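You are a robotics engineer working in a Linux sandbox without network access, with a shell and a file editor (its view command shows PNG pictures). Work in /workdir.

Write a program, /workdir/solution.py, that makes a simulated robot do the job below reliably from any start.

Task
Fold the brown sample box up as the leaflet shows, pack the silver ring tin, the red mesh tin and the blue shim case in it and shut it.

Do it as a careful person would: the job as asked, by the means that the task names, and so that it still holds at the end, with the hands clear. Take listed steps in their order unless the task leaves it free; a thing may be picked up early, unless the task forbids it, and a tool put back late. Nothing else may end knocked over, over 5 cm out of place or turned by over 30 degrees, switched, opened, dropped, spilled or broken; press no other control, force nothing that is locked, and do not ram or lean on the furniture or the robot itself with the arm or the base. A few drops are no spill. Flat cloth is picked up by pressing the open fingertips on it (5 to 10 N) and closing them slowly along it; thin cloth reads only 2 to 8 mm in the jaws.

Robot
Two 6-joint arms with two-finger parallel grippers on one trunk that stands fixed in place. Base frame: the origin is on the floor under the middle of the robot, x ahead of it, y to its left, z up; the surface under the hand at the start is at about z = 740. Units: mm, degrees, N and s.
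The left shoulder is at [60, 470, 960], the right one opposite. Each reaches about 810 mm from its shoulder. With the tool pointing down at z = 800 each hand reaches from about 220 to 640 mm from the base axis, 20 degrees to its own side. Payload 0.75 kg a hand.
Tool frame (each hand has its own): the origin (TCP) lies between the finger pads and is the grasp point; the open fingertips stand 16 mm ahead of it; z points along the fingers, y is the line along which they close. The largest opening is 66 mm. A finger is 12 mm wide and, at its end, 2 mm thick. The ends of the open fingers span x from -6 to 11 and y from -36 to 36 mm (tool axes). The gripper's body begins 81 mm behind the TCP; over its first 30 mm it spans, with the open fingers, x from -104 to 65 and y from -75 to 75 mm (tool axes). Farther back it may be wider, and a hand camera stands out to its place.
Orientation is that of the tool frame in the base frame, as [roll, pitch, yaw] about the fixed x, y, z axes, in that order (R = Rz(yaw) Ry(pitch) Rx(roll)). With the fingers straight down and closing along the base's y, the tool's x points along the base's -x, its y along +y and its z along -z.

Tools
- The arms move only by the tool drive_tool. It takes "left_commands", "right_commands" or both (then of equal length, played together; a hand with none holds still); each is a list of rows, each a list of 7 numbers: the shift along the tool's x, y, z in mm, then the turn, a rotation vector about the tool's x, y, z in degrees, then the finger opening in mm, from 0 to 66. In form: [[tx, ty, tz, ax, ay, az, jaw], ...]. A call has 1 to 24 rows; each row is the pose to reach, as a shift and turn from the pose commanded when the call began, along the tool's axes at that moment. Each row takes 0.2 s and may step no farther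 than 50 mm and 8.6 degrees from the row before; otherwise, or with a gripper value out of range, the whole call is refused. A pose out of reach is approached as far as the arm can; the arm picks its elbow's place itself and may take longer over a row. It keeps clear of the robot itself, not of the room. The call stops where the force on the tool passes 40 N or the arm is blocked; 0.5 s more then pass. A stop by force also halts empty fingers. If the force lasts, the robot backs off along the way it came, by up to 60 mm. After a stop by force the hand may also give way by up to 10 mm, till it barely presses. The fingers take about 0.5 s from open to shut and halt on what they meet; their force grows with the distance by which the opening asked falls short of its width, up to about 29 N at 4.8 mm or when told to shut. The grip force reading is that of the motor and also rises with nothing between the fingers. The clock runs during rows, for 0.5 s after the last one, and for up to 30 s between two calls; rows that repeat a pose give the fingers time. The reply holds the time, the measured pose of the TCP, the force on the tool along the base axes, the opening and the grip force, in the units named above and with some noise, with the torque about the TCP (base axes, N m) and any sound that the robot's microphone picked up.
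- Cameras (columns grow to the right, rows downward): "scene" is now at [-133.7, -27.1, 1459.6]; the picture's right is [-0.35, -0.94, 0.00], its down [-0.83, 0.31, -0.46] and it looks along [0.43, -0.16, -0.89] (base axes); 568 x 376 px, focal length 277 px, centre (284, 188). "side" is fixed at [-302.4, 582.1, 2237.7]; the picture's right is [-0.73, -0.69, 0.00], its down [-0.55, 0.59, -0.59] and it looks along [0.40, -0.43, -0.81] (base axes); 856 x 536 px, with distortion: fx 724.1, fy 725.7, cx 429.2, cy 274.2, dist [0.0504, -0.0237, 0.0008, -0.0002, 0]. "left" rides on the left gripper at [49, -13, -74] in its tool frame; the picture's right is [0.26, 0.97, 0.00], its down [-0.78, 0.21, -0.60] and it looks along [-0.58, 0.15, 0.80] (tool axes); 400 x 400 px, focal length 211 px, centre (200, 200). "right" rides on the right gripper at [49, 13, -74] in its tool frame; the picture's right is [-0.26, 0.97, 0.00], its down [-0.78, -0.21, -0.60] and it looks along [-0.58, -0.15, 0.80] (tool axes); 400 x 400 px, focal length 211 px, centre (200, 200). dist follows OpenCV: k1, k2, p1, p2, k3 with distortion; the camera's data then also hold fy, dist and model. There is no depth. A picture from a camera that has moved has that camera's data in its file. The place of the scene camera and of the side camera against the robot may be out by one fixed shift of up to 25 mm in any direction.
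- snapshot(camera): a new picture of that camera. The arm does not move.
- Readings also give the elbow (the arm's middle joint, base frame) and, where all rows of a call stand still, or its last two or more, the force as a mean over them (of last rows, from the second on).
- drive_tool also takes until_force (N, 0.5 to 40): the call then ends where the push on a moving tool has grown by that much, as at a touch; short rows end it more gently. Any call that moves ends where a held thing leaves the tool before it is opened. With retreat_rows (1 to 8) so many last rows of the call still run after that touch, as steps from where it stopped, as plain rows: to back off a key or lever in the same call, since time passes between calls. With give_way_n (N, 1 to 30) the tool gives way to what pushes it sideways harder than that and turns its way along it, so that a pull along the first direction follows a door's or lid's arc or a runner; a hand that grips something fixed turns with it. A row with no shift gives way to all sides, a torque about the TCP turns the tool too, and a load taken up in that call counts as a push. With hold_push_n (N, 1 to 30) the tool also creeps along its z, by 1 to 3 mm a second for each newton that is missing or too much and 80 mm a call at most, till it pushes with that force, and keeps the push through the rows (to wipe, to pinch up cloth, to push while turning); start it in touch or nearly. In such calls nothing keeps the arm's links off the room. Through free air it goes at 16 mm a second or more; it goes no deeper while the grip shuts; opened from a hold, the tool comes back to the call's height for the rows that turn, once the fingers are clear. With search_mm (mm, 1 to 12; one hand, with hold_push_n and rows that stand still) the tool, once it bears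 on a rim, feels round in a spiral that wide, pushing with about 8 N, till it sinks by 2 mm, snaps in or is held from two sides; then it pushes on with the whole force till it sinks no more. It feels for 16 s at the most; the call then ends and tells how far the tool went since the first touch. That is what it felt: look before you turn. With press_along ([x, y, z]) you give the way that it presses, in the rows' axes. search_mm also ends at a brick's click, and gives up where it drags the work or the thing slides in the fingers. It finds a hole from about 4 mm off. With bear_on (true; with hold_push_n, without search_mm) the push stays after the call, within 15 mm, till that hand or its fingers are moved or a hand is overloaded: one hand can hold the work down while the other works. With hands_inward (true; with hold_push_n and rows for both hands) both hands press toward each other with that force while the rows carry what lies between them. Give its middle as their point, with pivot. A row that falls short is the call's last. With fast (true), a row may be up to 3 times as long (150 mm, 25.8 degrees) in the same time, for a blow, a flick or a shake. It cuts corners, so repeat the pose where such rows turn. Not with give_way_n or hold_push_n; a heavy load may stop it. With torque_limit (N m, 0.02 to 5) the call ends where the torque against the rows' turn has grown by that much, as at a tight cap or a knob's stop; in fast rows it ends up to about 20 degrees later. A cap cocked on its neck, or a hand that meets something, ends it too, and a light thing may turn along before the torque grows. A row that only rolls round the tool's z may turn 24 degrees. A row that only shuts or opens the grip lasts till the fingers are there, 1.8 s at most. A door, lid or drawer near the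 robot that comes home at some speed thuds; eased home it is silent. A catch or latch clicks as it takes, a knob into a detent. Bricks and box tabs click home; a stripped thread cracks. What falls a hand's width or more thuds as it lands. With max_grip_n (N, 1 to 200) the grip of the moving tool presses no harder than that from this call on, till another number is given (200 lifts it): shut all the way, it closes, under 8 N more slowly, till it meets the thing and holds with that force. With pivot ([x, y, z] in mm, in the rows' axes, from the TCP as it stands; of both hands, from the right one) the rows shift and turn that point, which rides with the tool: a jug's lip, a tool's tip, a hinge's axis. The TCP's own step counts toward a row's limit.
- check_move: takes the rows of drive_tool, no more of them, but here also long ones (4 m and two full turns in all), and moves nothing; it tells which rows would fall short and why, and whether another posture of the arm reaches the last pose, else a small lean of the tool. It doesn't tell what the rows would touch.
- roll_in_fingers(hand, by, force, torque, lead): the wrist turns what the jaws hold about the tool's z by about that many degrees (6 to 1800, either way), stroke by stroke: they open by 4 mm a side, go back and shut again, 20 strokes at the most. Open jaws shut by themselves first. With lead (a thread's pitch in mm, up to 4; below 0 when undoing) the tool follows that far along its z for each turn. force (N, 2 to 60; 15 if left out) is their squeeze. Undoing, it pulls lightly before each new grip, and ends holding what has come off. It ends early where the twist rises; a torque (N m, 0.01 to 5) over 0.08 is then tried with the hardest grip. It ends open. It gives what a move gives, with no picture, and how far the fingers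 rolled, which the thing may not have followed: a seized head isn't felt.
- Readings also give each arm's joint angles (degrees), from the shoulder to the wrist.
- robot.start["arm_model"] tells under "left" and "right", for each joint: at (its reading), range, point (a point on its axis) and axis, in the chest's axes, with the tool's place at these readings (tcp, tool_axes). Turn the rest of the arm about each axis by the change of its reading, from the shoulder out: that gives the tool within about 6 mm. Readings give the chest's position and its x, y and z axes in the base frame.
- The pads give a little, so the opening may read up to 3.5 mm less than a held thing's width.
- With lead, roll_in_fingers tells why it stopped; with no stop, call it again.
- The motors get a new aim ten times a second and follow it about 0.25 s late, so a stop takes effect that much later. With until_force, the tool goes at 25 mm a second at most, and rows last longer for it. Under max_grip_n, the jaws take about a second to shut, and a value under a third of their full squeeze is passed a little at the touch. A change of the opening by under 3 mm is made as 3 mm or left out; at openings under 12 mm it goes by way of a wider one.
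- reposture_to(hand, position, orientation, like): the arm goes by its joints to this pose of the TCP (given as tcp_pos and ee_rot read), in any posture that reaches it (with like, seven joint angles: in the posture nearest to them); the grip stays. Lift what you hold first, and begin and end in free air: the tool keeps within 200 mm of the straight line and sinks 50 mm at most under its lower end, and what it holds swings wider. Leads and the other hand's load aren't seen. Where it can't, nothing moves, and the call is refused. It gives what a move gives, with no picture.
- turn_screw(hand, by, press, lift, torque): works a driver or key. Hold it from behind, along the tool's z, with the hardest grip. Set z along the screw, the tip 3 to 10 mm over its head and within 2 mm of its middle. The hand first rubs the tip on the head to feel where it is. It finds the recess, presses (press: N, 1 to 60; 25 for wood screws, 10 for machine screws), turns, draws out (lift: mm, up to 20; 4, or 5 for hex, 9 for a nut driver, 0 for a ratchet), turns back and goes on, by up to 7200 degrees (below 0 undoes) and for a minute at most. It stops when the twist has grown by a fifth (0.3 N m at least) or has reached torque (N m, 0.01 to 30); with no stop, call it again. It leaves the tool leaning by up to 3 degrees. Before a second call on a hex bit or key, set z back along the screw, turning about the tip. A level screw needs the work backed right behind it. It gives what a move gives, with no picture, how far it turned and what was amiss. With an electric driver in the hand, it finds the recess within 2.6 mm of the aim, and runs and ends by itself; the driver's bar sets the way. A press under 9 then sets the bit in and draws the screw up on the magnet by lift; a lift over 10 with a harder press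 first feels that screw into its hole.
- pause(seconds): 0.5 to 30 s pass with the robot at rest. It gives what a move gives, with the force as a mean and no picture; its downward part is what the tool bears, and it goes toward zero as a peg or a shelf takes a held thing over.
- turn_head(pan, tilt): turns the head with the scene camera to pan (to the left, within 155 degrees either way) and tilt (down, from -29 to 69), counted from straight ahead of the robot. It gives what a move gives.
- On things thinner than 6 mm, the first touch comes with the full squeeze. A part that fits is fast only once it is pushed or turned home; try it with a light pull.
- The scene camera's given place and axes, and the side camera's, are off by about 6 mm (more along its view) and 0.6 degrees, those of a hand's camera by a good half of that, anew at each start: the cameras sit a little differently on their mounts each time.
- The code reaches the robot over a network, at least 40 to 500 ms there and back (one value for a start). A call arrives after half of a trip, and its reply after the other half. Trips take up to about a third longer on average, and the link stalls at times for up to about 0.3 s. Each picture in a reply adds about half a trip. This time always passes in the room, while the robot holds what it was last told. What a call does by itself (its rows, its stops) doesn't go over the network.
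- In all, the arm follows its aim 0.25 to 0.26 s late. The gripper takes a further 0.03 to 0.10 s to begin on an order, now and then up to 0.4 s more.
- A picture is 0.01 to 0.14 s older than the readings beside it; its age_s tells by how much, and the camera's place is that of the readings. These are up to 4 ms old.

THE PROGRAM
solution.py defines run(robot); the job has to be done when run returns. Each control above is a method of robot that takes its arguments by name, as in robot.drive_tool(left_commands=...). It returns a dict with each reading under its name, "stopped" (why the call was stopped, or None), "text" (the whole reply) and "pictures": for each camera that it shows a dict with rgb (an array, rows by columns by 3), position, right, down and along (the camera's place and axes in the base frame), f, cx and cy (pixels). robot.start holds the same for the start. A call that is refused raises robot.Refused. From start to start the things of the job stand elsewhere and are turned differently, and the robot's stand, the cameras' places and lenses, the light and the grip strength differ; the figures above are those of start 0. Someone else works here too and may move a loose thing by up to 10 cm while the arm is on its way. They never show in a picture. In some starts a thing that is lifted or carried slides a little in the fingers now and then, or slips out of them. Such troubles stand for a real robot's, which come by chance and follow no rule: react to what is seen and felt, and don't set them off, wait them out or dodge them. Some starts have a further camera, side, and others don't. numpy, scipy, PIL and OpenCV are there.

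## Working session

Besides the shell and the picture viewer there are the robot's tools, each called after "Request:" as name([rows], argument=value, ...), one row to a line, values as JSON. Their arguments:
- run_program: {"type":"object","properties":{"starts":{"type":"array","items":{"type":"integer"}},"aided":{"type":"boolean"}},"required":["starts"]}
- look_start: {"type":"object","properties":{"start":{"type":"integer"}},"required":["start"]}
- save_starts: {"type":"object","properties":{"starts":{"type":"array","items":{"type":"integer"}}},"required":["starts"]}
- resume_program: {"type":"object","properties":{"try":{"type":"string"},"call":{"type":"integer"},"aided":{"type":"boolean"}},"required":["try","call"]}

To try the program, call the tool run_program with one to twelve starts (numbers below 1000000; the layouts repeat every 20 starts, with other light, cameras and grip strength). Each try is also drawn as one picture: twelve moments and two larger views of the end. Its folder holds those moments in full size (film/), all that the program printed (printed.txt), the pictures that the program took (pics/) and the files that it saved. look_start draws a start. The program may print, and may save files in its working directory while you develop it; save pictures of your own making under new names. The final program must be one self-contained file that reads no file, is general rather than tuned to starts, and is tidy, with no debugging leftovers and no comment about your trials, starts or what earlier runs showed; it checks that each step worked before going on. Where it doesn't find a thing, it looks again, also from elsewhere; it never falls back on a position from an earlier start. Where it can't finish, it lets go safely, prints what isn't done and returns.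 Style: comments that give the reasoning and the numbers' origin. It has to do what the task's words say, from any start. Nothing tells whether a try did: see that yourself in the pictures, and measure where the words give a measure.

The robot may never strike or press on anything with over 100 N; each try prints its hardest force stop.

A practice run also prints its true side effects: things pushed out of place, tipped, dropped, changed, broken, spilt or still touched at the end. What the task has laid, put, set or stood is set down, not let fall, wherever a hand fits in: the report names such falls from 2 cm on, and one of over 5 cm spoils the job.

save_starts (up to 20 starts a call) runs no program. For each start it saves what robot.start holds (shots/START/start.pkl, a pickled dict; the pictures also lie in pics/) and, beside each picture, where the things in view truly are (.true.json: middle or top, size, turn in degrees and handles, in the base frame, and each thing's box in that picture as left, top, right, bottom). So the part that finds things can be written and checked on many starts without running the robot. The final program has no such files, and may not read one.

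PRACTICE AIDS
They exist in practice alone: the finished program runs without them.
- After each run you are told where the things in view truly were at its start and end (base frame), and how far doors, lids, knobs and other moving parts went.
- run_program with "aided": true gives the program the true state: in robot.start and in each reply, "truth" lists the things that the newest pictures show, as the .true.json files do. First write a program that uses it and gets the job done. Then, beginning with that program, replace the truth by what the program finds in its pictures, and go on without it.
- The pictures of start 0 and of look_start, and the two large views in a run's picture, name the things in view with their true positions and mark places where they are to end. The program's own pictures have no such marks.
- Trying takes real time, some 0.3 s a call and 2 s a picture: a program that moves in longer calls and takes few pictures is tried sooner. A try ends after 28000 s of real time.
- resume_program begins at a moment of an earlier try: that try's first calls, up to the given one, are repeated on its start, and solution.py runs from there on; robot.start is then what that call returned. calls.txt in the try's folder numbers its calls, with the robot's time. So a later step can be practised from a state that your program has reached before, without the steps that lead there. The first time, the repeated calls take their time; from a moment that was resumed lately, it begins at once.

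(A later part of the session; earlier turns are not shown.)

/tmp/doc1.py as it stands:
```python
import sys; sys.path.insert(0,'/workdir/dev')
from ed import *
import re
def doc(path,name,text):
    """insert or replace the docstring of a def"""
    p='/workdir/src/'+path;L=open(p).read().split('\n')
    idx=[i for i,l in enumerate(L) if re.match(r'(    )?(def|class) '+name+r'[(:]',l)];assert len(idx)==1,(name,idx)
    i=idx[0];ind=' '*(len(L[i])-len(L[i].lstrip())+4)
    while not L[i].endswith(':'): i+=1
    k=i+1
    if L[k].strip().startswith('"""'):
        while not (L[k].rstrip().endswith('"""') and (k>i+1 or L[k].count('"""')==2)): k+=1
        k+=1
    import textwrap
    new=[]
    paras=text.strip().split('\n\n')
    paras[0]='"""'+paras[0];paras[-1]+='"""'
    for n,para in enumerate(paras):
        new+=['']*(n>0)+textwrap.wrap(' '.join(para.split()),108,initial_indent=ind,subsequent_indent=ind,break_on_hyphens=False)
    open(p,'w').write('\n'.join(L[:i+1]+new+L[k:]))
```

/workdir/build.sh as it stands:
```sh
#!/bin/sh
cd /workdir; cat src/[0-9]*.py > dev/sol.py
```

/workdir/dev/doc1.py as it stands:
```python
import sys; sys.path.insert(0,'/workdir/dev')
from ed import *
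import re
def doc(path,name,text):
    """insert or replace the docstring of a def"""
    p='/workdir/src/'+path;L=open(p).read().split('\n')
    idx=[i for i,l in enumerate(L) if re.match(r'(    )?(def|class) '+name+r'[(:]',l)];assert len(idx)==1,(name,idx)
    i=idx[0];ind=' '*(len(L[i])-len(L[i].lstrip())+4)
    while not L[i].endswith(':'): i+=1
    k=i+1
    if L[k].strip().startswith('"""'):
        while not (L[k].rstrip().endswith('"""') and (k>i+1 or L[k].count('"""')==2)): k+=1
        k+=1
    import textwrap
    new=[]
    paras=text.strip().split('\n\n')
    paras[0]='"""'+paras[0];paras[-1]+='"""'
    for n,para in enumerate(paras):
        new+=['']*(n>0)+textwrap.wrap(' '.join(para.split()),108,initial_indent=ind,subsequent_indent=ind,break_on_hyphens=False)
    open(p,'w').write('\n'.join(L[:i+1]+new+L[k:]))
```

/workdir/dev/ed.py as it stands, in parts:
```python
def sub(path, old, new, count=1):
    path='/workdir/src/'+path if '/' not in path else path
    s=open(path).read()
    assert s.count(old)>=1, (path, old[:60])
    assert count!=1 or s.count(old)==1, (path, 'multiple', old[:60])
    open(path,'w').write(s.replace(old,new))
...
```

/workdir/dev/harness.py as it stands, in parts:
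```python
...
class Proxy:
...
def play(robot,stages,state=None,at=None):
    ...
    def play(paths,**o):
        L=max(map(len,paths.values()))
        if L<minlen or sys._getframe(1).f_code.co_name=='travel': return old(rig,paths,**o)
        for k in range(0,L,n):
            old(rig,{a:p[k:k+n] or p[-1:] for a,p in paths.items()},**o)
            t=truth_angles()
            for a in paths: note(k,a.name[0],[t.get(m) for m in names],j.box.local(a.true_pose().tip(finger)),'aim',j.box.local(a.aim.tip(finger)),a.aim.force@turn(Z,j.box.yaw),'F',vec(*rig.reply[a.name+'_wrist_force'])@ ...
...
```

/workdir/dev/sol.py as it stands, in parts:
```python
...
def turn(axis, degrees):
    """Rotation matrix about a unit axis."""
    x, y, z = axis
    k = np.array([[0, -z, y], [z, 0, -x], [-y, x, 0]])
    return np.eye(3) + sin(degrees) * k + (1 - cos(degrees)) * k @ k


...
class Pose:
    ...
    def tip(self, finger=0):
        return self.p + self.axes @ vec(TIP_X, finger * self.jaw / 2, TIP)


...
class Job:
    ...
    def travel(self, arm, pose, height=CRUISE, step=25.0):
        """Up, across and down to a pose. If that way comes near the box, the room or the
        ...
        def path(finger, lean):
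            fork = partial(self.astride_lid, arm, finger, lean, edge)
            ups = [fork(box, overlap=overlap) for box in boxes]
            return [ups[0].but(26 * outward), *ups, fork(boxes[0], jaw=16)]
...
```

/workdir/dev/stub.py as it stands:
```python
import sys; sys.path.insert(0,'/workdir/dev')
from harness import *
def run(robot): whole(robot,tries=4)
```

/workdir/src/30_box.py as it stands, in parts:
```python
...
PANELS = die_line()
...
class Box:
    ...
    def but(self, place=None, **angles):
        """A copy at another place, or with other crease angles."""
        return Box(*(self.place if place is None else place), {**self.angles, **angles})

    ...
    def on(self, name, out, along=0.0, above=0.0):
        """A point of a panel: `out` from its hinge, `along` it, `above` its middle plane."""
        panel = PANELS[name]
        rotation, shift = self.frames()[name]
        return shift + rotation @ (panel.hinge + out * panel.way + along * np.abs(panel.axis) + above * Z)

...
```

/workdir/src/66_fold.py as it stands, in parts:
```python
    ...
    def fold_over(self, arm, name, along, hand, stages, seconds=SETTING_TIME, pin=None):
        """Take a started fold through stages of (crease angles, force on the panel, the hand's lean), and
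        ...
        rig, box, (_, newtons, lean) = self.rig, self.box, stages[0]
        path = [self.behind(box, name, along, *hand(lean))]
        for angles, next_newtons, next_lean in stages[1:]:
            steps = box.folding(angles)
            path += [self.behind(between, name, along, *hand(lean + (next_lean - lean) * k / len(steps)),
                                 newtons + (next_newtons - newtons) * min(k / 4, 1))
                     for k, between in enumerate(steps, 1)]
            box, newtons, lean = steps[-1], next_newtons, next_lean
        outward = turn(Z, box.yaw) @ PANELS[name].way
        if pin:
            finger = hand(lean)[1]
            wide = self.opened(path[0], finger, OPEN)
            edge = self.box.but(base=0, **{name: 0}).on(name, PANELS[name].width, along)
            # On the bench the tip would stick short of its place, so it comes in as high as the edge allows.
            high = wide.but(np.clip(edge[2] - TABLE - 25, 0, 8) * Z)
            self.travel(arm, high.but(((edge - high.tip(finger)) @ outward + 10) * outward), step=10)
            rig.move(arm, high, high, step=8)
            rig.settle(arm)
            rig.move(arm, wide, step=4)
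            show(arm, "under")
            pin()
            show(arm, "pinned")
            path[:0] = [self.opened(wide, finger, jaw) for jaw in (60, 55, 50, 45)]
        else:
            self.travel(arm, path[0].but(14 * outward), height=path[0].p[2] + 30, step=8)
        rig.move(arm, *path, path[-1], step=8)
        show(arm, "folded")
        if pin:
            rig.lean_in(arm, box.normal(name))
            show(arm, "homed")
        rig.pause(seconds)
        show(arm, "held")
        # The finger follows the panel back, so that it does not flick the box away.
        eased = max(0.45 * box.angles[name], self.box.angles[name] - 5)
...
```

```bash
cd /workdir && python3 - <<'E'
exec(open('/workdir/dev/doc1.py').read())
sub('66_fold.py','''        outward = turn(Z, box.yaw) @ PANELS[name].way
        if pin:
            finger = hand(lean)[1]
            wide''','''        outward, finger = turn(Z, box.yaw) @ PANELS[name].way, hand(lean)[1]
        if pin:
            wide''')
sub('66_fold.py','''            self.travel(arm, path[0].but(14 * outward), height=path[0].p[2] + 30, step=8)
''','''            # The tip comes down 9 mm clear of the edge, and is given time to get under it.
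            overhang = (self.box.on(name, PANELS[name].width, along) - path[0].tip(finger)) @ outward
            self.travel(arm, path[0].but(max(overhang + 9, 14) * outward), height=path[0].p[2] + 30, step=8)
            path[:0] = path[:1] * 2
''')
E
./build.sh; cat > solution.py <<'E'
import sys; sys.path.insert(0,'/workdir/dev')
from harness import *
def exp(j):
    rig,arm=j.rig,j.left; name='left side'
    j.box=j.box.but((399.6,-100.9,-3.2),**{name:18})
    j.fold_over(arm,name,-15,partial(j.across_hinge,name,1),[({},0,45),({name:140},9,45)])
def run(robot): play(robot,[exp],'/workdir/runs/077_start55/state_s02.pkl',at=('077_start55',136))
E
grep -n "def but" -A12 src/30_box.py
```

```text
91:    def but(self, place=None, **angles):
92-        """A copy at another place, or with other crease angles."""
93-        return Box(*(self.place if place is None else place), {**self.angles, **angles})
94-
95-    def folding(self, angles, step=7.0):
96-        """The box at even steps on the way to these crease angles."""
97-        count = 1 + int(max(abs(angle - self.angles[name]) for name, angle in angles.items()) / step)
98-        return [self.but(**{name: self.angles[name] + (angle - self.angles[name]) * k / count
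99-                            for name, angle in angles.items()}) for k in range(1, count + 1)]
100-
101-    def sprung(self, held):
102-        """The box after creases have been held at these angles: they give 11 degrees
103-        elastically and keep two thirds of the rest."""
```

Request:
resume_program(try="runs/077_start55", call=137, aided=true)

```text
start 55: the program ran to its end; ended at 345 s after 4 calls; force stops 0; side effects: sample box is still touched; picture: runs/079_start55/film.png
truly, at the start (base frame, mm): brown sample box middle [394.0, -175.0, 741.0], turned -110.0 degrees; silver ring tin middle [281.0, 9.0, 749.0], turned -98.0 degrees; brown sample box inside top [395.0, -175.0, 743.0], turned -110.0 degrees; red mesh tin middle [260.0, -428.0, 749.0], turned -96.0 degrees; blue shim case middle [504.0, 41.0, 749.0], turned -83.0 degrees; brown sample box left front ear middle [344.0, -37.0, 741.0], turned to -0.0 degrees (shut 90.0, open 0.0); brown sample box inner wall middle [262.0, -127.0, 741.0], turned to 0.0 degrees (shut 90.0, open 0.0); brown sample box wall top middle [285.0, -135.0, 741.0], turned to -0.0 degrees (shut 90.0, open 0.0); brown sample box front wall middle [308.0, -144.0, 741.0], turned to -0.0 degrees (shut 90.0, open 0.0); brown sample box right side middle [355.0, -281.0, 741.0], turned to 0.0 degrees (shut 90.0, open 0.0); brown sample box left side middle [432.0, -68.0, 741.0], turned to 0.0 degrees (shut 90.0, open 0.0); brown sample box right back ear middle [440.0, -311.0, 741.0], turned to 0.0 degrees (shut 90.0, open 0.0); brown sample box right front ear middle [268.0, -250.0, 741.0], turned to -0.0 degrees (shut 90.0, open 0.0); brown sample box right lid wing middle [527.0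, -332.0, 741.0], turned to 0.0 degrees (shut 90.0, open 0.0); brown sample box back wall middle [479.0, -205.0, 741.0], turned to -0.0 degrees (shut 90.0, open 0.0); brown sample box left back ear middle [516.0, -99.0, 741.0], turned to 0.0 degrees (shut 90.0, open 0.0)
truly, at the end (base frame, mm): brown sample box middle [404.0, -101.0, 741.0], turned -93.0 degrees; silver ring tin middle [255.0, 101.0, 749.0], turned -67.0 degrees; brown sample box inside top [406.0, -101.0, 743.0], turned -93.0 degrees; red mesh tin middle [260.0, -428.0, 749.0], turned -96.0 degrees; blue shim case middle [333.0, 103.0, 749.0], turned -90.0 degrees; brown sample box left side middle [409.0, -9.0, 763.0], turned to 87.5 degrees (shut 90.0, open 0.0); brown sample box right side middle [400.0, -193.0, 763.0], turned to 87.2 degrees (shut 90.0, open 0.0); brown sample box front wall middle [314.0, -96.0, 742.0], turned to 0.0 degrees (shut 90.0, open 0.0); brown sample box left front ear middle [318.0, 3.0, 763.0], turned to -15.9 degrees (shut 90.0, open 0.0); brown sample box right front ear middle [307.0, -196.0, 763.0], turned to -14.7 degrees (shut 90.0, open 0.0); brown sample box wall top middle [289.0, -95.0, 742.0], turned to -0.0 degrees (shut 90.0, open 0.0); brown sample box back wall middle [495.0, -106.0, 741.0], turned to 0.0 degrees (shut 90.0, open 0.0); brown sample box left back ear middle [498.0, -7.0, 763.0], turned to -15.8 degrees (shut 90.0, open 0.0); brown sample box right back ear middle [489.0, -204.0, 763.0], turned to -14.7 degrees (shut 90.0, open 0.0); brown sample box inner wall middle [264.0, -94.0, 742.0], turned to -0.0 degrees (shut 90.0, open 0.0); brown sample box lid middle [580.0, -110.0, 742.0], turned to -0.0 degrees (shut 90.0, open 0.0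)
truly, parts that move: brown sample box left front ear turns from 90 (shut) to 0 (open) degrees: -0 at the start, -33.3 to -0 on the way, -15.9 at the end; brown sample box inner wall turns from 90 (shut) to 0 (open) degrees: 0 at the start, 0 to 0 on the way, -0 at the end; brown sample box wall top turns from 90 (shut) to 0 (open) degrees: -0 at the start, -0 to -0 on the way, -0 at the end; brown sample box front wall turns from 90 (shut) to 0 (open) degrees: -0 at the start, -0 to -0 on the way, 0 at the end; brown sample box right side turns from 90 (shut) to 0 (open) degrees: 0 at the start, 0 to 87.2 on the way, 87.2 at the end; brown sample box left side turns from 90 (shut) to 0 (open) degrees: 0 at the start, 0 to 147.8 on the way, 87.5 at the end; brown sample box right back ear turns from 90 (shut) to 0 (open) degrees: 0 at the start, -14.7 to 0 on the way, -14.7 at the end; brown sample box right front ear turns from 90 (shut) to 0 (open) degrees: -0 at the start, -14.7 to -0 on the way, -14.7 at the end
```

```bash
cd /workdir && cp dev/stub.py solution.py && python3 dev/mc.py 0 2 2>&1 | tail -5; cp -r src backup/src_080
```

```text
seed 0 aside 49 sum 4865387.99
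seed 1 aside 3 sum 5258543.92
```

Request:
run_program(starts=[63,64,65,66,67,68,69,70,71,72,73,75], aided=true)

```text
start 63: the program ran to its end; ended at 1667 s after 527 calls; force stops 0; side effects: none; picture: runs/080_start63/film.png
truly, at the start (base frame, mm): brown sample box middle [311.0, -135.0, 741.0], turned -91.0 degrees; silver ring tin middle [241.0, 65.0, 749.0], turned -72.0 degrees; brown sample box inside top [313.0, -135.0, 743.0], turned -91.0 degrees; red mesh tin middle [337.0, -388.0, 749.0], turned -90.0 degrees; blue shim case middle [520.0, 38.0, 749.0], turned -89.0 degrees; sample box leaflet middle [547.0, -507.0, 873.0], turned -81.0 degrees; brown sample box left side middle [312.0, -22.0, 741.0], turned to 0.0 degrees (shut 90.0, open 0.0); brown sample box left front ear middle [219.0, -21.0, 741.0], turned to -0.0 degrees (shut 90.0, open 0.0); brown sample box left back ear middle [402.0, -23.0, 741.0], turned to 0.0 degrees (shut 90.0, open 0.0); brown sample box right back ear middle [400.0, -249.0, 741.0], turned to 0.0 degrees (shut 90.0, open 0.0); brown sample box front wall middle [220.0, -134.0, 741.0], turned to -0.0 degrees (shut 90.0, open 0.0); brown sample box wall top middle [195.0, -134.0, 741.0], turned to -0.0 degrees (shut 90.0, open 0.0); brown sample box right side middle [310.0, -248.0, 741.0], turned to 0.0 degrees (shut 90.0, open 0.0); brown sample box right lid wing middle [489.0, -240.0, 741.0], turned to 0.0 degrees (shut 90.0, open 0.0); brown sample box back wall middle [402.0, -136.0, 741.0], turned to -0.0 degrees (shut 90.0, open 0.0); brown sample box inner wall middle [171.0, -133.0, 741.0], turned to -0.0 degrees (shut 90.0, open 0.0)
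truly, at the end (base frame, mm): brown sample box middle [305.0, -3.0, 741.0], turned -80.0 degrees; silver ring tin middle [281.0, 45.0, 752.0], turned -134.0 degrees; brown sample box inside top [307.0, -3.0, 743.0], turned -80.0 degrees; red mesh tin middle [297.0, -59.0, 752.0], turned -119.0 degrees; blue shim case middle [337.0, -3.0, 752.0], turned -80.0 degrees; brown sample box left side middle [290.0, 87.0, 763.0], turned to 89.6 degrees (shut 90.0, open 0.0); brown sample box left lid wing middle [296.0, 81.0, 766.0], turned to 99.7 degrees (shut 90.0, open 0.0); brown sample box left back ear middle [359.0, 74.0, 763.0], turned to 89.3 degrees (shut 90.0, open 0.0); brown sample box left front ear middle [229.0, 49.0, 763.0], turned to 89.5 degrees (shut 90.0, open 0.0); brown sample box lid middle [312.0, -2.0, 782.0], turned to 95.0 degrees (shut 90.0, open 0.0); brown sample box right side middle [321.0, -94.0, 763.0], turned to 89.6 degrees (shut 90.0, open 0.0); brown sample box back wall middle [374.0, 9.0, 763.0], turned to 87.3 degrees (shut 90.0, open 0.0); brown sample box wall top middle [240.0, -15.0, 785.0], turned to 88.8 degrees (shut 90.0, open 0.0); brown sample box right lid wing middle [325.0, -85.0, 766.0], turned to 102.4 degrees (shut 90.0, open 0.0); brown sample box right front ear middle [252.0, -78.0, 763.0], turned to 89.5 degrees (shut 90.0, open 0.0); brown sample box lid flap middle [249.0, -13.0, 762.0], turned to 84.5 degrees (shut 90.0, open 0.0)
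truly, parts that move: brown sample box left side turns from 90 (shut) to 0 (open) degrees: 0 at the start, 0 to 147.1 on the way, 89.6 at the end; brown sample box left front ear turns from 90 (shut) to 0 (open) degrees: -0 at the start, -30.4 to 141.7 on the way, 89.5 at the end; brown sample box left back ear turns from 90 (shut) to 0 (open) degrees: 0 at the start, -30.3 to 140.3 on the way, 89.3 at the end; brown sample box right back ear turns from 90 (shut) to 0 (open) degrees: 0 at the start, -33 to 147.6 on the way, 89.3 at the end; brown sample box front wall turns from 90 (shut) to 0 (open) degrees: -0 at the start, -0.1 to 90.5 on the way, 89.3 at the end; brown sample box wall top turns from 90 (shut) to 0 (open) degrees: -0 at the start, -0.1 to 97.7 on the way, 88.8 at the end; brown sample box right side turns from 90 (shut) to 0 (open) degrees: 0 at the start, 0 to 147.7 on the way, 89.6 at the end; brown sample box right lid wing turns from 90 (shut) to 0 (open) degrees: 0 at the start, 0 to 171.7 on the way, 102.4 at the end

start 64: the program ran to its end; ended at 1489 s after 494 calls; force stops 0; side effects: none; picture: runs/080_start64/film.png
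truly, at the start (base frame, mm): brown sample box middle [360.0, -149.0, 741.0], turned -99.0 degrees; silver ring tin middle [274.0, 40.0, 749.0], turned -68.0 degrees; brown sample box inside top [362.0, -149.0, 743.0], turned -99.0 degrees; red mesh tin middle [314.0, -387.0, 749.0], turned -88.0 degrees; blue shim case middle [359.0, 65.0, 749.0], turned -75.0 degrees; sample box leaflet middle [570.0, -536.0, 873.0], turned -83.0 degrees; brown sample box right back ear middle [432.0, -275.0, 741.0], turned to 0.0 degrees (shut 90.0, open 0.0); brown sample box right side middle [343.0, -261.0, 741.0], turned to 0.0 degrees (shut 90.0, open 0.0); brown sample box right lid wing middle [521.0, -279.0, 741.0], turned to 0.0 degrees (shut 90.0, open 0.0); brown sample box left front ear middle [286.0, -23.0, 741.0], turned to -0.0 degrees (shut 90.0, open 0.0); brown sample box left side middle [378.0, -37.0, 741.0], turned to 0.0 degrees (shut 90.0, open 0.0); brown sample box right front ear middle [251.0, -246.0, 741.0], turned to -0.0 degrees (shut 90.0, open 0.0); brown sample box front wall middle [271.0, -135.0, 741.0], turned to -0.0 degrees (shut 90.0, open 0.0); brown sample box wall top middle [246.0, -131.0, 741.0], turned to -0.0 degrees (shut 90.0, open 0.0); brown sample box inner wall middle [222.0, -127.0, 741.0], turned to 0.0 degrees (shut 90.0, open 0.0); brown sample box back wall middle [450.0, -163.0, 741.0], turned to -0.0 degrees (shut 90.0, open 0.0)
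truly, at the end (base frame, mm): brown sample box middle [303.0, 1.0, 741.0], turned -80.0 degrees; silver ring tin middle [281.0, 48.0, 752.0], turned -70.0 degrees; brown sample box inside top [305.0, 1.0, 743.0], turned -80.0 degrees; red mesh tin middle [297.0, -52.0, 752.0], turned -104.0 degrees; blue shim case middle [334.0, 2.0, 752.0], turned -79.0 degrees; brown sample box left lid wing middle [292.0, 86.0, 768.0], turned to 92.9 degrees (shut 90.0, open 0.0); brown sample box left side middle [287.0, 91.0, 763.0], turned to 89.9 degrees (shut 90.0, open 0.0); brown sample box left back ear middle [356.0, 79.0, 763.0], turned to 89.3 degrees (shut 90.0, open 0.0); brown sample box left front ear middle [227.0, 52.0, 763.0], turned to 89.5 degrees (shut 90.0, open 0.0); brown sample box lid middle [310.0, 2.0, 784.0], turned to 93.5 degrees (shut 90.0, open 0.0); brown sample box wall top middle [238.0, -11.0, 785.0], turned to 90.2 degrees (shut 90.0, open 0.0); brown sample box back wall middle [372.0, 13.0, 763.0], turned to 87.1 degrees (shut 90.0, open 0.0); brown sample box right side middle [320.0, -89.0, 763.0], turned to 90.0 degrees (shut 90.0, open 0.0); brown sample box lid flap middle [246.0, -10.0, 766.0], turned to 85.9 degrees (shut 90.0, open 0.0); brown sample box right lid wing middle [323.0, -83.0, 768.0], turned to 92.6 degrees (shut 90.0, open 0.0); brown sample box inner wall middle [242.0, -10.0, 763.0], turned to 88.9 degrees (shut 90.0, open 0.0)
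truly, parts that move: brown sample box right back ear turns from 90 (shut) to 0 (open) degrees: 0 at the start, -28.7 to 147.1 on the way, 89.3 at the end; brown sample box right side turns from 90 (shut) to 0 (open) degrees: 0 at the start, 0 to 146.7 on the way, 90 at the end; brown sample box right lid wing turns from 90 (shut) to 0 (open) degrees: 0 at the start, 0 to 155.7 on the way, 92.6 at the end; brown sample box left front ear turns from 90 (shut) to 0 (open) degrees: -0 at the start, -26.1 to 140.2 on the way, 89.5 at the end; brown sample box left side turns from 90 (shut) to 0 (open) degrees: 0 at the start, 0 to 145.3 on the way, 89.9 at the end; brown sample box right front ear turns from 90 (shut) to 0 (open) degrees: -0 at the start, -28.7 to 138.6 on the way, 89.5 at the end; brown sample box front wall turns from 90 (shut) to 0 (open) degrees: -0 at the start, -0.1 to 91.8 on the way, 89.3 at the end; brown sample box wall top turns from 90 (shut) to 0 (open) degrees: -0 at the start, -0 to 98.3 on the way, 90.2 at the end

start 65: the program ran to its end; ended at 1473 s after 482 calls; force stops 0; side effects: none; picture: runs/080_start65/film.png
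truly, at the start (base frame, mm): brown sample box middle [337.0, -161.0, 741.0], turned -86.0 degrees; silver ring tin middle [308.0, 46.0, 749.0], turned -91.0 degrees; brown sample box inside top [339.0, -161.0, 743.0], turned -86.0 degrees; red mesh tin middle [252.0, -348.0, 749.0], turned -74.0 degrees; blue shim case middle [405.0, 63.0, 749.0], turned -54.0 degrees; sample box leaflet middle [538.0, -501.0, 873.0], turned -107.0 degrees; brown sample box right back ear middle [435.0, -268.0, 741.0], turned to 0.0 degrees (shut 90.0, open 0.0); brown sample box right side middle [345.0, -274.0, 741.0], turned to 0.0 degrees (shut 90.0, open 0.0); brown sample box right lid wing middle [523.0, -252.0, 741.0], turned to 0.0 degrees (shut 90.0, open 0.0); brown sample box left side middle [330.0, -48.0, 741.0], turned to 0.0 degrees (shut 90.0, open 0.0); brown sample box left front ear middle [238.0, -54.0, 741.0], turned to -0.0 degrees (shut 90.0, open 0.0); brown sample box right front ear middle [252.0, -280.0, 741.0], turned to -0.0 degrees (shut 90.0, open 0.0); brown sample box left back ear middle [420.0, -42.0, 741.0], turned to 0.0 degrees (shut 90.0, open 0.0); brown sample box back wall middle [428.0, -155.0, 741.0], turned to -0.0 degrees (shut 90.0, open 0.0); brown sample box front wall middle [247.0, -167.0, 741.0], turned to -0.0 degrees (shut 90.0, open 0.0); brown sample box lid middle [513.0, -149.0, 741.0], turned to -0.0 degrees (shut 90.0, open 0.0)
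truly, at the end (base frame, mm): brown sample box middle [307.0, 0.0, 741.0], turned -80.0 degrees; silver ring tin middle [285.0, 46.0, 752.0], turned -62.0 degrees; brown sample box inside top [309.0, 0.0, 743.0], turned -80.0 degrees; red mesh tin middle [301.0, -54.0, 752.0], turned -44.0 degrees; blue shim case middle [339.0, -2.0, 752.0], turned -79.0 degrees; brown sample box left side middle [291.0, 90.0, 763.0], turned to 89.7 degrees (shut 90.0, open 0.0); brown sample box left lid wing middle [297.0, 84.0, 766.0], turned to 96.4 degrees (shut 90.0, open 0.0); brown sample box left back ear middle [360.0, 78.0, 763.0], turned to 89.3 degrees (shut 90.0, open 0.0); brown sample box left front ear middle [231.0, 51.0, 763.0], turned to 89.5 degrees (shut 90.0, open 0.0); brown sample box lid middle [314.0, 1.0, 782.0], turned to 94.9 degrees (shut 90.0, open 0.0); brown sample box back wall middle [376.0, 12.0, 763.0], turned to 87.2 degrees (shut 90.0, open 0.0); brown sample box wall top middle [242.0, -12.0, 785.0], turned to 88.8 degrees (shut 90.0, open 0.0); brown sample box right side middle [324.0, -90.0, 763.0], turned to 89.6 degrees (shut 90.0, open 0.0); brown sample box lid flap middle [250.0, -11.0, 763.0], turned to 84.7 degrees (shut 90.0, open 0.0); brown sample box inner wall middle [246.0, -11.0, 764.0], turned to 90.3 degrees (shut 90.0, open 0.0); brown sample box front wall middle [239.0, -13.0, 763.0], turned to 89.3 degrees (shut 90.0, open 0.0)
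truly, parts that move: brown sample box right back ear turns from 90 (shut) to 0 (open) degrees: 0 at the start, -37.2 to 143.8 on the way, 89.3 at the end; brown sample box right side turns from 90 (shut) to 0 (open) degrees: 0 at the start, 0 to 148.7 on the way, 89.6 at the end; brown sample box right lid wing turns from 90 (shut) to 0 (open) degrees: 0 at the start, 0 to 161.5 on the way, 95.8 at the end; brown sample box left side turns from 90 (shut) to 0 (open) degrees: 0 at the start, 0 to 144.7 on the way, 89.7 at the end; brown sample box left front ear turns from 90 (shut) to 0 (open) degrees: -0 at the start, -24.2 to 139.7 on the way, 89.5 at the end; brown sample box right front ear turns from 90 (shut) to 0 (open) degrees: -0 at the start, -37.2 to 140.1 on the way, 89.5 at the end; brown sample box left back ear turns from 90 (shut) to 0 (open) degrees: 0 at the start, -24.2 to 142.3 on the way, 89.3 at the end; brown sample box back wall turns from 90 (shut) to 0 (open) degrees: -0 at the start, -0.6 to 90.6 on the way, 87.2 at the end

start 66: the program ran to its end; ended at 1455 s after 496 calls; force stops 0; side effects: none; picture: runs/080_start66/film.png
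truly, at the start (base frame, mm): brown sample box middle [398.0, -152.0, 741.0], turned -55.0 degrees; silver ring tin middle [312.0, 103.0, 749.0], turned -67.0 degrees; brown sample box inside top [399.0, -151.0, 743.0], turned -55.0 degrees; red mesh tin middle [282.0, -371.0, 749.0], turned -97.0 degrees; blue shim case middle [445.0, 102.0, 749.0], turned -91.0 degrees; sample box leaflet middle [548.0, -525.0, 873.0], turned -87.0 degrees; brown sample box right front ear middle [386.0, -297.0, 741.0], turned to -0.0 degrees (shut 90.0, open 0.0); brown sample box right side middle [462.0, -244.0, 741.0], turned to 0.0 degrees (shut 90.0, open 0.0); brown sample box right back ear middle [536.0, -192.0, 741.0], turned to 0.0 degrees (shut 90.0, open 0.0); brown sample box front wall middle [323.0, -204.0, 741.0], turned to -0.0 degrees (shut 90.0, open 0.0); brown sample box wall top middle [303.0, -218.0, 741.0], turned to -0.0 degrees (shut 90.0, open 0.0); brown sample box inner wall middle [283.0, -232.0, 741.0], turned to 0.0 degrees (shut 90.0, open 0.0); brown sample box left side middle [333.0, -59.0, 741.0], turned to 0.0 degrees (shut 90.0, open 0.0); brown sample box left back ear middle [407.0, -7.0, 741.0], turned to 0.0 degrees (shut 90.0, open 0.0); brown sample box left front ear middle [257.0, -112.0, 741.0], turned to -0.0 degrees (shut 90.0, open 0.0); brown sample box left lid wing middle [485.0, 36.0, 741.0], turned to 0.0 degrees (shut 90.0, open 0.0)
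truly, at the end (base frame, mm): brown sample box middle [306.0, -6.0, 741.0], turned -80.0 degrees; silver ring tin middle [285.0, 42.0, 752.0], turned -39.0 degrees; brown sample box inside top [307.0, -5.0, 743.0], turned -80.0 degrees; red mesh tin middle [299.0, -56.0, 752.0], turned -68.0 degrees; blue shim case middle [336.0, -7.0, 752.0], turned -80.0 degrees; brown sample box left side middle [290.0, 85.0, 763.0], turned to 89.7 degrees (shut 90.0, open 0.0); brown sample box left lid wing middle [296.0, 78.0, 766.0], turned to 100.0 degrees (shut 90.0, open 0.0); brown sample box left back ear middle [359.0, 71.0, 763.0], turned to 89.3 degrees (shut 90.0, open 0.0); brown sample box left front ear middle [230.0, 47.0, 763.0], turned to 89.5 degrees (shut 90.0, open 0.0); brown sample box lid middle [312.0, -5.0, 782.0], turned to 94.8 degrees (shut 90.0, open 0.0); brown sample box right side middle [321.0, -96.0, 763.0], turned to 89.7 degrees (shut 90.0, open 0.0); brown sample box right lid wing middle [324.0, -89.0, 766.0], turned to 96.7 degrees (shut 90.0, open 0.0); brown sample box back wall middle [375.0, 6.0, 763.0], turned to 87.2 degrees (shut 90.0, open 0.0); brown sample box wall top middle [240.0, -17.0, 785.0], turned to 88.7 degrees (shut 90.0, open 0.0); brown sample box right front ear middle [251.0, -80.0, 763.0], turned to 89.5 degrees (shut 90.0, open 0.0); brown sample box lid flap middle [249.0, -15.0, 763.0], turned to 84.8 degrees (shut 90.0, open 0.0)
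truly, parts that move: brown sample box right front ear turns from 90 (shut) to 0 (open) degrees: -0 at the start, -27.9 to 139.8 on the way, 89.5 at the end; brown sample box right side turns from 90 (shut) to 0 (open) degrees: 0 at the start, 0 to 146.4 on the way, 89.7 at the end; brown sample box right back ear turns from 90 (shut) to 0 (open) degrees: 0 at the start, -27.9 to 145.4 on the way, 89.3 at the end; brown sample box front wall turns from 90 (shut) to 0 (open) degrees: -0 at the start, -0.1 to 90.8 on the way, 89.3 at the end; brown sample box wall top turns from 90 (shut) to 0 (open) degrees: -0 at the start, -0 to 98.1 on the way, 88.7 at the end; brown sample box inner wall turns from 90 (shut) to 0 (open) degrees: 0 at the start, 0 to 107.7 on the way, 90.4 at the end; brown sample box left side turns from 90 (shut) to 0 (open) degrees: 0 at the start, 0 to 146.8 on the way, 89.7 at the end; brown sample box left back ear turns from 90 (shut) to 0 (open) degrees: 0 at the start, -29.1 to 141.6 on the way, 89.3 at the end

start 67: the program ran to its end; ended at 1462 s after 499 calls; force stops 0; side effects: none; picture: runs/080_start67/film.png
truly, at the start (base frame, mm): brown sample box middle [356.0, -162.0, 741.0], turned -81.0 degrees; silver ring tin middle [305.0, 53.0, 749.0], turned -78.0 degrees; brown sample box inside top [358.0, -162.0, 743.0], turned -81.0 degrees; red mesh tin middle [225.0, -379.0, 749.0], turned -78.0 degrees; blue shim case middle [497.0, 74.0, 749.0], turned -96.0 degrees; sample box leaflet middle [540.0, -536.0, 873.0], turned -78.0 degrees; brown sample box right side middle [374.0, -274.0, 741.0], turned to 0.0 degrees (shut 90.0, open 0.0); brown sample box right back ear middle [463.0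, -259.0, 741.0], turned to 0.0 degrees (shut 90.0, open 0.0); brown sample box right front ear middle [283.0, -288.0, 741.0], turned to -0.0 degrees (shut 90.0, open 0.0); brown sample box left side middle [338.0, -50.0, 741.0], turned to 0.0 degrees (shut 90.0, open 0.0); brown sample box left front ear middle [247.0, -65.0, 741.0], turned to -0.0 degrees (shut 90.0, open 0.0); brown sample box right lid wing middle [549.0, -235.0, 741.0], turned to 0.0 degrees (shut 90.0, open 0.0); brown sample box left back ear middle [427.0, -36.0, 741.0], turned to 0.0 degrees (shut 90.0, open 0.0); brown sample box back wall middle [446.0, -148.0, 741.0], turned to -0.0 degrees (shut 90.0, open 0.0); brown sample box front wall middle [267.0, -176.0, 741.0], turned to -0.0 degrees (shut 90.0, open 0.0); brown sample box wall top middle [242.0, -180.0, 741.0], turned to -0.0 degrees (shut 90.0, open 0.0)
truly, at the end (base frame, mm): brown sample box middle [302.0, 0.0, 741.0], turned -80.0 degrees; silver ring tin middle [279.0, 46.0, 752.0], turned -49.0 degrees; brown sample box inside top [303.0, 0.0, 743.0], turned -80.0 degrees; red mesh tin middle [295.0, -53.0, 752.0], turned -35.0 degrees; blue shim case middle [331.0, 0.0, 752.0], turned -80.0 degrees; brown sample box left side middle [285.0, 90.0, 763.0], turned to 89.7 degrees (shut 90.0, open 0.0); brown sample box left lid wing middle [291.0, 85.0, 765.0], turned to 96.5 degrees (shut 90.0, open 0.0); brown sample box left back ear middle [354.0, 78.0, 763.0], turned to 89.5 degrees (shut 90.0, open 0.0); brown sample box left front ear middle [225.0, 52.0, 763.0], turned to 89.5 degrees (shut 90.0, open 0.0); brown sample box lid middle [308.0, 1.0, 781.0], turned to 95.5 degrees (shut 90.0, open 0.0); brown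 sample box back wall middle [370.0, 13.0, 763.0], turned to 87.4 degrees (shut 90.0, open 0.0); brown sample box wall top middle [237.0, -12.0, 785.0], turned to 88.4 degrees (shut 90.0, open 0.0); brown sample box right side middle [318.0, -90.0, 763.0], turned to 89.7 degrees (shut 90.0, open 0.0); brown sample box inner wall middle [240.0, -11.0, 764.0], turned to 90.6 degrees (shut 90.0, open 0.0); brown sample box lid flap middle [245.0, -10.0, 761.0], turned to 84.0 degrees (shut 90.0, open 0.0); brown sample box right lid wing middle [322.0, -84.0, 765.0], turned to 92.5 degrees (shut 90.0, open 0.0)
truly, parts that move: brown sample box right side turns from 90 (shut) to 0 (open) degrees: 0 at the start, 0 to 147.1 on the way, 89.7 at the end; brown sample box right back ear turns from 90 (shut) to 0 (open) degrees: 0 at the start, -30.1 to 146 on the way, 89.3 at the end; brown sample box right front ear turns from 90 (shut) to 0 (open) degrees: -0 at the start, -30.2 to 139.8 on the way, 89.5 at the end; brown sample box left side turns from 90 (shut) to 0 (open) degrees: 0 at the start, 0 to 146.2 on the way, 89.7 at the end; brown sample box left front ear turns from 90 (shut) to 0 (open) degrees: -0 at the start, -27.9 to 139.2 on the way, 89.5 at the end; brown sample box right lid wing turns from 90 (shut) to 0 (open) degrees: 0 at the start, 0 to 156 on the way, 92.5 at the end; brown sample box left back ear turns from 90 (shut) to 0 (open) degrees: 0 at the start, -27.9 to 140.9 on the way, 89.5 at the end; brown sample box back wall turns from 90 (shut) to 0 (open) degrees: -0 at the start, -0.6 to 90.6 on the way, 87.4 at the end

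start 68: the program ran to its end; ended at 1596 s after 527 calls; force stops 0; side effects: none; picture: runs/080_start68/film.png
truly, at the start (base frame, mm): brown sample box middle [408.0, -148.0, 741.0], turned -109.0 degrees; silver ring tin middle [269.0, 112.0, 749.0], turned -74.0 degrees; brown sample box inside top [410.0, -148.0, 743.0], turned -109.0 degrees; red mesh tin middle [235.0, -368.0, 749.0], turned -123.0 degrees; blue shim case middle [526.0, 59.0, 749.0], turned -109.0 degrees; brown sample box left front ear middle [356.0, -11.0, 741.0], turned to -0.0 degrees (shut 90.0, open 0.0); brown sample box left side middle [444.0, -40.0, 741.0], turned to 0.0 degrees (shut 90.0, open 0.0); brown sample box wall top middle [298.0, -111.0, 741.0], turned to -0.0 degrees (shut 90.0, open 0.0); brown sample box front wall middle [322.0, -119.0, 741.0], turned to -0.0 degrees (shut 90.0, open 0.0); brown sample box inner wall middle [275.0, -103.0, 741.0], turned to 0.0 degrees (shut 90.0, open 0.0); sample box leaflet middle [572.0, -550.0, 873.0], turned -86.0 degrees; brown sample box left back ear middle [529.0, -69.0, 741.0], turned to 0.0 degrees (shut 90.0, open 0.0); brown sample box right back ear middle [457.0, -283.0, 741.0], turned to 0.0 degrees (shut 90.0, open 0.0); brown sample box back wall middle [494.0, -177.0, 741.0], turned to -0.0 degrees (shut 90.0, open 0.0); brown sample box right lid wing middle [545.0, -302.0, 741.0], turned to 0.0 degrees (shut 90.0, open 0.0); brown sample box right side middle [372.0, -255.0, 741.0], turned to 0.0 degrees (shut 90.0, open 0.0)
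truly, at the end (base frame, mm): brown sample box middle [304.0, 3.0, 741.0], turned -80.0 degrees; silver ring tin middle [281.0, 49.0, 752.0], turned -91.0 degrees; brown sample box inside top [305.0, 4.0, 743.0], turned -80.0 degrees; red mesh tin middle [296.0, -51.0, 752.0], turned -93.0 degrees; blue shim case middle [334.0, 0.0, 752.0], turned -80.0 degrees; brown sample box left side middle [288.0, 94.0, 763.0], turned to 89.6 degrees (shut 90.0, open 0.0); brown sample box left lid wing middle [294.0, 89.0, 766.0], turned to 94.2 degrees (shut 90.0, open 0.0); brown sample box left back ear middle [357.0, 81.0, 763.0], turned to 89.3 degrees (shut 90.0, open 0.0); brown sample box left front ear middle [227.0, 56.0, 763.0], turned to 89.5 degrees (shut 90.0, open 0.0); brown sample box lid middle [310.0, 5.0, 782.0], turned to 95.0 degrees (shut 90.0, open 0.0); brown sample box wall top middle [238.0, -8.0, 785.0], turned to 89.0 degrees (shut 90.0, open 0.0); brown sample box back wall middle [373.0, 16.0, 763.0], turned to 87.2 degrees (shut 90.0, open 0.0); brown sample box lid flap middle [247.0, -7.0, 762.0], turned to 84.5 degrees (shut 90.0, open 0.0); brown sample box inner wall middle [242.0, -7.0, 764.0], turned to 90.1 degrees (shut 90.0, open 0.0); brown sample box front wall middle [235.0, -9.0, 763.0], turned to 89.3 degrees (shut 90.0, open 0.0); brown sample box right side middle [319.0, -87.0, 763.0], turned to 89.6 degrees (shut 90.0, open 0.0)
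truly, parts that move: brown sample box left front ear turns from 90 (shut) to 0 (open) degrees: -0 at the start, -29.6 to 143.4 on the way, 89.5 at the end; brown sample box left side turns from 90 (shut) to 0 (open) degrees: 0 at the start, 0 to 146.9 on the way, 89.6 at the end; brown sample box wall top turns from 90 (shut) to 0 (open) degrees: -0 at the start, -0 to 97.9 on the way, 89 at the end; brown sample box front wall turns from 90 (shut) to 0 (open) degrees: -0 at the start, -0 to 90.8 on the way, 89.3 at the end; brown sample box inner wall turns from 90 (shut) to 0 (open) degrees: 0 at the start, 0 to 107 on the way, 90.1 at the end; brown sample box left back ear turns from 90 (shut) to 0 (open) degrees: 0 at the start, -29.5 to 140.3 on the way, 89.3 at the end; brown sample box right back ear turns from 90 (shut) to 0 (open) degrees: 0 at the start, -32.2 to 140.4 on the way, 89.3 at the end; brown sample box back wall turns from 90 (shut) to 0 (open) degrees: -0 at the start, -0.6 to 90.6 on the way, 87.2 at the end

start 69: the program ran to its end; ended at 1468 s after 505 calls; force stops 0; side effects: none; picture: runs/080_start69/film.png
truly, at the start (base frame, mm): brown sample box middle [325.0, -165.0, 741.0], turned -79.0 degrees; silver ring tin middle [277.0, 38.0, 749.0], turned -80.0 degrees; brown sample box inside top [327.0, -165.0, 743.0], turned -79.0 degrees; red mesh tin middle [280.0, -399.0, 749.0], turned -74.0 degrees; blue shim case middle [382.0, 138.0, 749.0], turned -104.0 degrees; brown sample box right side middle [347.0, -276.0, 741.0], turned to 0.0 degrees (shut 90.0, open 0.0); brown sample box right back ear middle [435.0, -259.0, 741.0], turned to 0.0 degrees (shut 90.0, open 0.0); brown sample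 box right front ear middle [255.0, -294.0, 741.0], turned to -0.0 degrees (shut 90.0, open 0.0); brown sample box left side middle [304.0, -54.0, 741.0], turned to 0.0 degrees (shut 90.0, open 0.0); brown sample box left front ear middle [213.0, -72.0, 741.0], turned to -0.0 degrees (shut 90.0, open 0.0); brown sample box right lid wing middle [521.0, -233.0, 741.0], turned to 0.0 degrees (shut 90.0, open 0.0); brown sample box left back ear middle [393.0, -38.0, 741.0], turned to 0.0 degrees (shut 90.0, open 0.0); brown sample box back wall middle [415.0, -148.0, 741.0], turned to -0.0 degrees (shut 90.0, open 0.0); sample box leaflet middle [562.0, -537.0, 873.0], turned -98.0 degrees; brown sample box front wall middle [236.0, -182.0, 741.0], turned to -0.0 degrees (shut 90.0, open 0.0); brown sample box wall top middle [212.0, -187.0, 741.0], turned to -0.0 degrees (shut 90.0, open 0.0)
truly, at the end (base frame, mm): brown sample box middle [301.0, 1.0, 741.0], turned -79.0 degrees; silver ring tin middle [278.0, 49.0, 752.0], turned -121.0 degrees; brown sample box inside top [303.0, 2.0, 743.0], turned -79.0 degrees; red mesh tin middle [292.0, -57.0, 752.0], turned -45.0 degrees; blue shim case middle [331.0, 0.0, 752.0], turned -79.0 degrees; brown sample box left side middle [283.0, 91.0, 763.0], turned to 89.5 degrees (shut 90.0, open 0.0); brown sample box left lid wing middle [289.0, 84.0, 765.0], turned to 101.4 degrees (shut 90.0, open 0.0); brown sample box left back ear middle [353.0, 80.0, 763.0], turned to 89.5 degrees (shut 90.0, open 0.0); brown sample box left front ear middle [224.0, 52.0, 763.0], turned to 89.5 degrees (shut 90.0, open 0.0); brown sample box lid middle [307.0, 2.0, 781.0], turned to 94.2 degrees (shut 90.0, open 0.0); brown sample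 box back wall middle [369.0, 15.0, 763.0], turned to 88.8 degrees (shut 90.0, open 0.0); brown sample box right side middle [319.0, -89.0, 763.0], turned to 89.5 degrees (shut 90.0, open 0.0); brown sample box wall top middle [236.0, -12.0, 785.0], turned to 86.9 degrees (shut 90.0, open 0.0); brown sample box right lid wing middle [322.0, -84.0, 765.0], turned to 87.5 degrees (shut 90.0, open 0.0); brown sample box right front ear middle [249.0, -75.0, 763.0], turned to 89.5 degrees (shut 90.0, open 0.0); brown sample box inner wall middle [240.0, -11.0, 764.0], turned to 92.2 degrees (shut 90.0, open 0.0)
truly, parts that move: brown sample box right side turns from 90 (shut) to 0 (open) degrees: 0 at the start, 0 to 145.8 on the way, 89.5 at the end; brown sample box right back ear turns from 90 (shut) to 0 (open) degrees: 0 at the start, -27.3 to 146.9 on the way, 89.4 at the end; brown sample box right front ear turns from 90 (shut) to 0 (open) degrees: -0 at the start, -27.3 to 138.8 on the way, 89.5 at the end; brown sample box left side turns from 90 (shut) to 0 (open) degrees: 0 at the start, 0 to 143.6 on the way, 89.5 at the end; brown sample box left front ear turns from 90 (shut) to 0 (open) degrees: -0 at the start, -21.4 to 141.9 on the way, 89.5 at the end; brown sample box right lid wing turns from 90 (shut) to 0 (open) degrees: 0 at the start, 0 to 146.8 on the way, 87.5 at the end; brown sample box left back ear turns from 90 (shut) to 0 (open) degrees: 0 at the start, -21.4 to 141.1 on the way, 89.5 at the end; brown sample box back wall turns from 90 (shut) to 0 (open) degrees: -0 at the start, -0.6 to 90.6 on the way, 88.8 at the end

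start 70: the program ran to its end; ended at 1515 s after 506 calls; force stops 0; side effects: none; picture: runs/080_start70/film.png
truly, at the start (base frame, mm): brown sample box middle [324.0, -160.0, 741.0], turned -86.0 degrees; silver ring tin middle [245.0, 66.0, 749.0], turned -106.0 degrees; brown sample box inside top [326.0, -159.0, 743.0], turned -86.0 degrees; red mesh tin middle [239.0, -352.0, 749.0], turned -112.0 degrees; blue shim case middle [418.0, 80.0, 749.0], turned -67.0 degrees; brown sample box left side middle [316.0, -47.0, 741.0], turned to 0.0 degrees (shut 90.0, open 0.0); sample box leaflet middle [576.0, -540.0, 873.0], turned -83.0 degrees; brown sample box left front ear middle [223.0, -54.0, 741.0], turned to -0.0 degrees (shut 90.0, open 0.0); brown sample box left back ear middle [405.0, -40.0, 741.0], turned to 0.0 degrees (shut 90.0, open 0.0); brown sample box right side middle [332.0, -272.0, 741.0], turned to 0.0 degrees (shut 90.0, open 0.0); brown sample box right back ear middle [422.0, -266.0, 741.0], turned to 0.0 degrees (shut 90.0, open 0.0); brown sample box front wall middle [233.0, -166.0, 741.0], turned to -0.0 degrees (shut 90.0, open 0.0); brown sample box wall top middle [208.0, -168.0, 741.0], turned to -0.0 degrees (shut 90.0, open 0.0); brown sample box inner wall middle [184.0, -170.0, 741.0], turned to -0.0 degrees (shut 90.0, open 0.0); brown sample box back wall middle [414.0, -153.0, 741.0], turned to -0.0 degrees (shut 90.0, open 0.0); brown sample box right front ear middle [240.0, -279.0, 741.0], turned to -0.0 degrees (shut 90.0, open 0.0)
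truly, at the end (base frame, mm): brown sample box middle [304.0, -3.0, 741.0], turned -78.0 degrees; silver ring tin middle [281.0, 43.0, 752.0], turned 178.0 degrees; brown sample box inside top [306.0, -3.0, 743.0], turned -78.0 degrees; red mesh tin middle [295.0, -60.0, 752.0], turned -81.0 degrees; blue shim case middle [332.0, -1.0, 752.0], turned -79.0 degrees; brown sample box left side middle [285.0, 87.0, 763.0], turned to 89.4 degrees (shut 90.0, open 0.0); brown sample box left lid wing middle [291.0, 81.0, 769.0], turned to 97.9 degrees (shut 90.0, open 0.0); brown sample box left back ear middle [355.0, 76.0, 763.0], turned to 89.3 degrees (shut 90.0, open 0.0); brown sample box left front ear middle [226.0, 47.0, 763.0], turned to 89.5 degrees (shut 90.0, open 0.0); brown sample box lid middle [311.0, -2.0, 785.0], turned to 92.7 degrees (shut 90.0, open 0.0); brown sample box back wall middle [373.0, 11.0, 763.0], turned to 87.0 degrees (shut 90.0, open 0.0); brown sample box right side middle [323.0, -93.0, 763.0], turned to 89.4 degrees (shut 90.0, open 0.0); brown sample box right lid wing middle [326.0, -87.0, 769.0], turned to 91.9 degrees (shut 90.0, open 0.0); brown sample box wall top middle [240.0, -17.0, 785.0], turned to 88.0 degrees (shut 90.0, open 0.0); brown sample box right front ear middle [253.0, -80.0, 763.0], turned to 89.5 degrees (shut 90.0, open 0.0); brown sample box lid flap middle [248.0, -15.0, 768.0], turned to 86.7 degrees (shut 90.0, open 0.0)
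truly, parts that move: brown sample box left side turns from 90 (shut) to 0 (open) degrees: 0 at the start, 0 to 148.1 on the way, 89.4 at the end; brown sample box left front ear turns from 90 (shut) to 0 (open) degrees: -0 at the start, -35 to 143 on the way, 89.5 at the end; brown sample box left back ear turns from 90 (shut) to 0 (open) degrees: 0 at the start, -35 to 139.8 on the way, 89.3 at the end; brown sample box right side turns from 90 (shut) to 0 (open) degrees: 0 at the start, 0 to 146.1 on the way, 89.4 at the end; brown sample box right back ear turns from 90 (shut) to 0 (open) degrees: 0 at the start, -27.9 to 139.9 on the way, 89.3 at the end; brown sample box front wall turns from 90 (shut) to 0 (open) degrees: -0 at the start, -0.1 to 90.6 on the way, 89.3 at the end; brown sample box wall top turns from 90 (shut) to 0 (open) degrees: -0 at the start, -0 to 97.9 on the way, 88 at the end; brown sample box inner wall turns from 90 (shut) to 0 (open) degrees: -0 at the start, -0.2 to 107.9 on the way, 91.1 at the end

start 71: the program ran to its end; ended at 1477 s after 501 calls; force stops 0; side effects: none; picture: runs/080_start71/film.png
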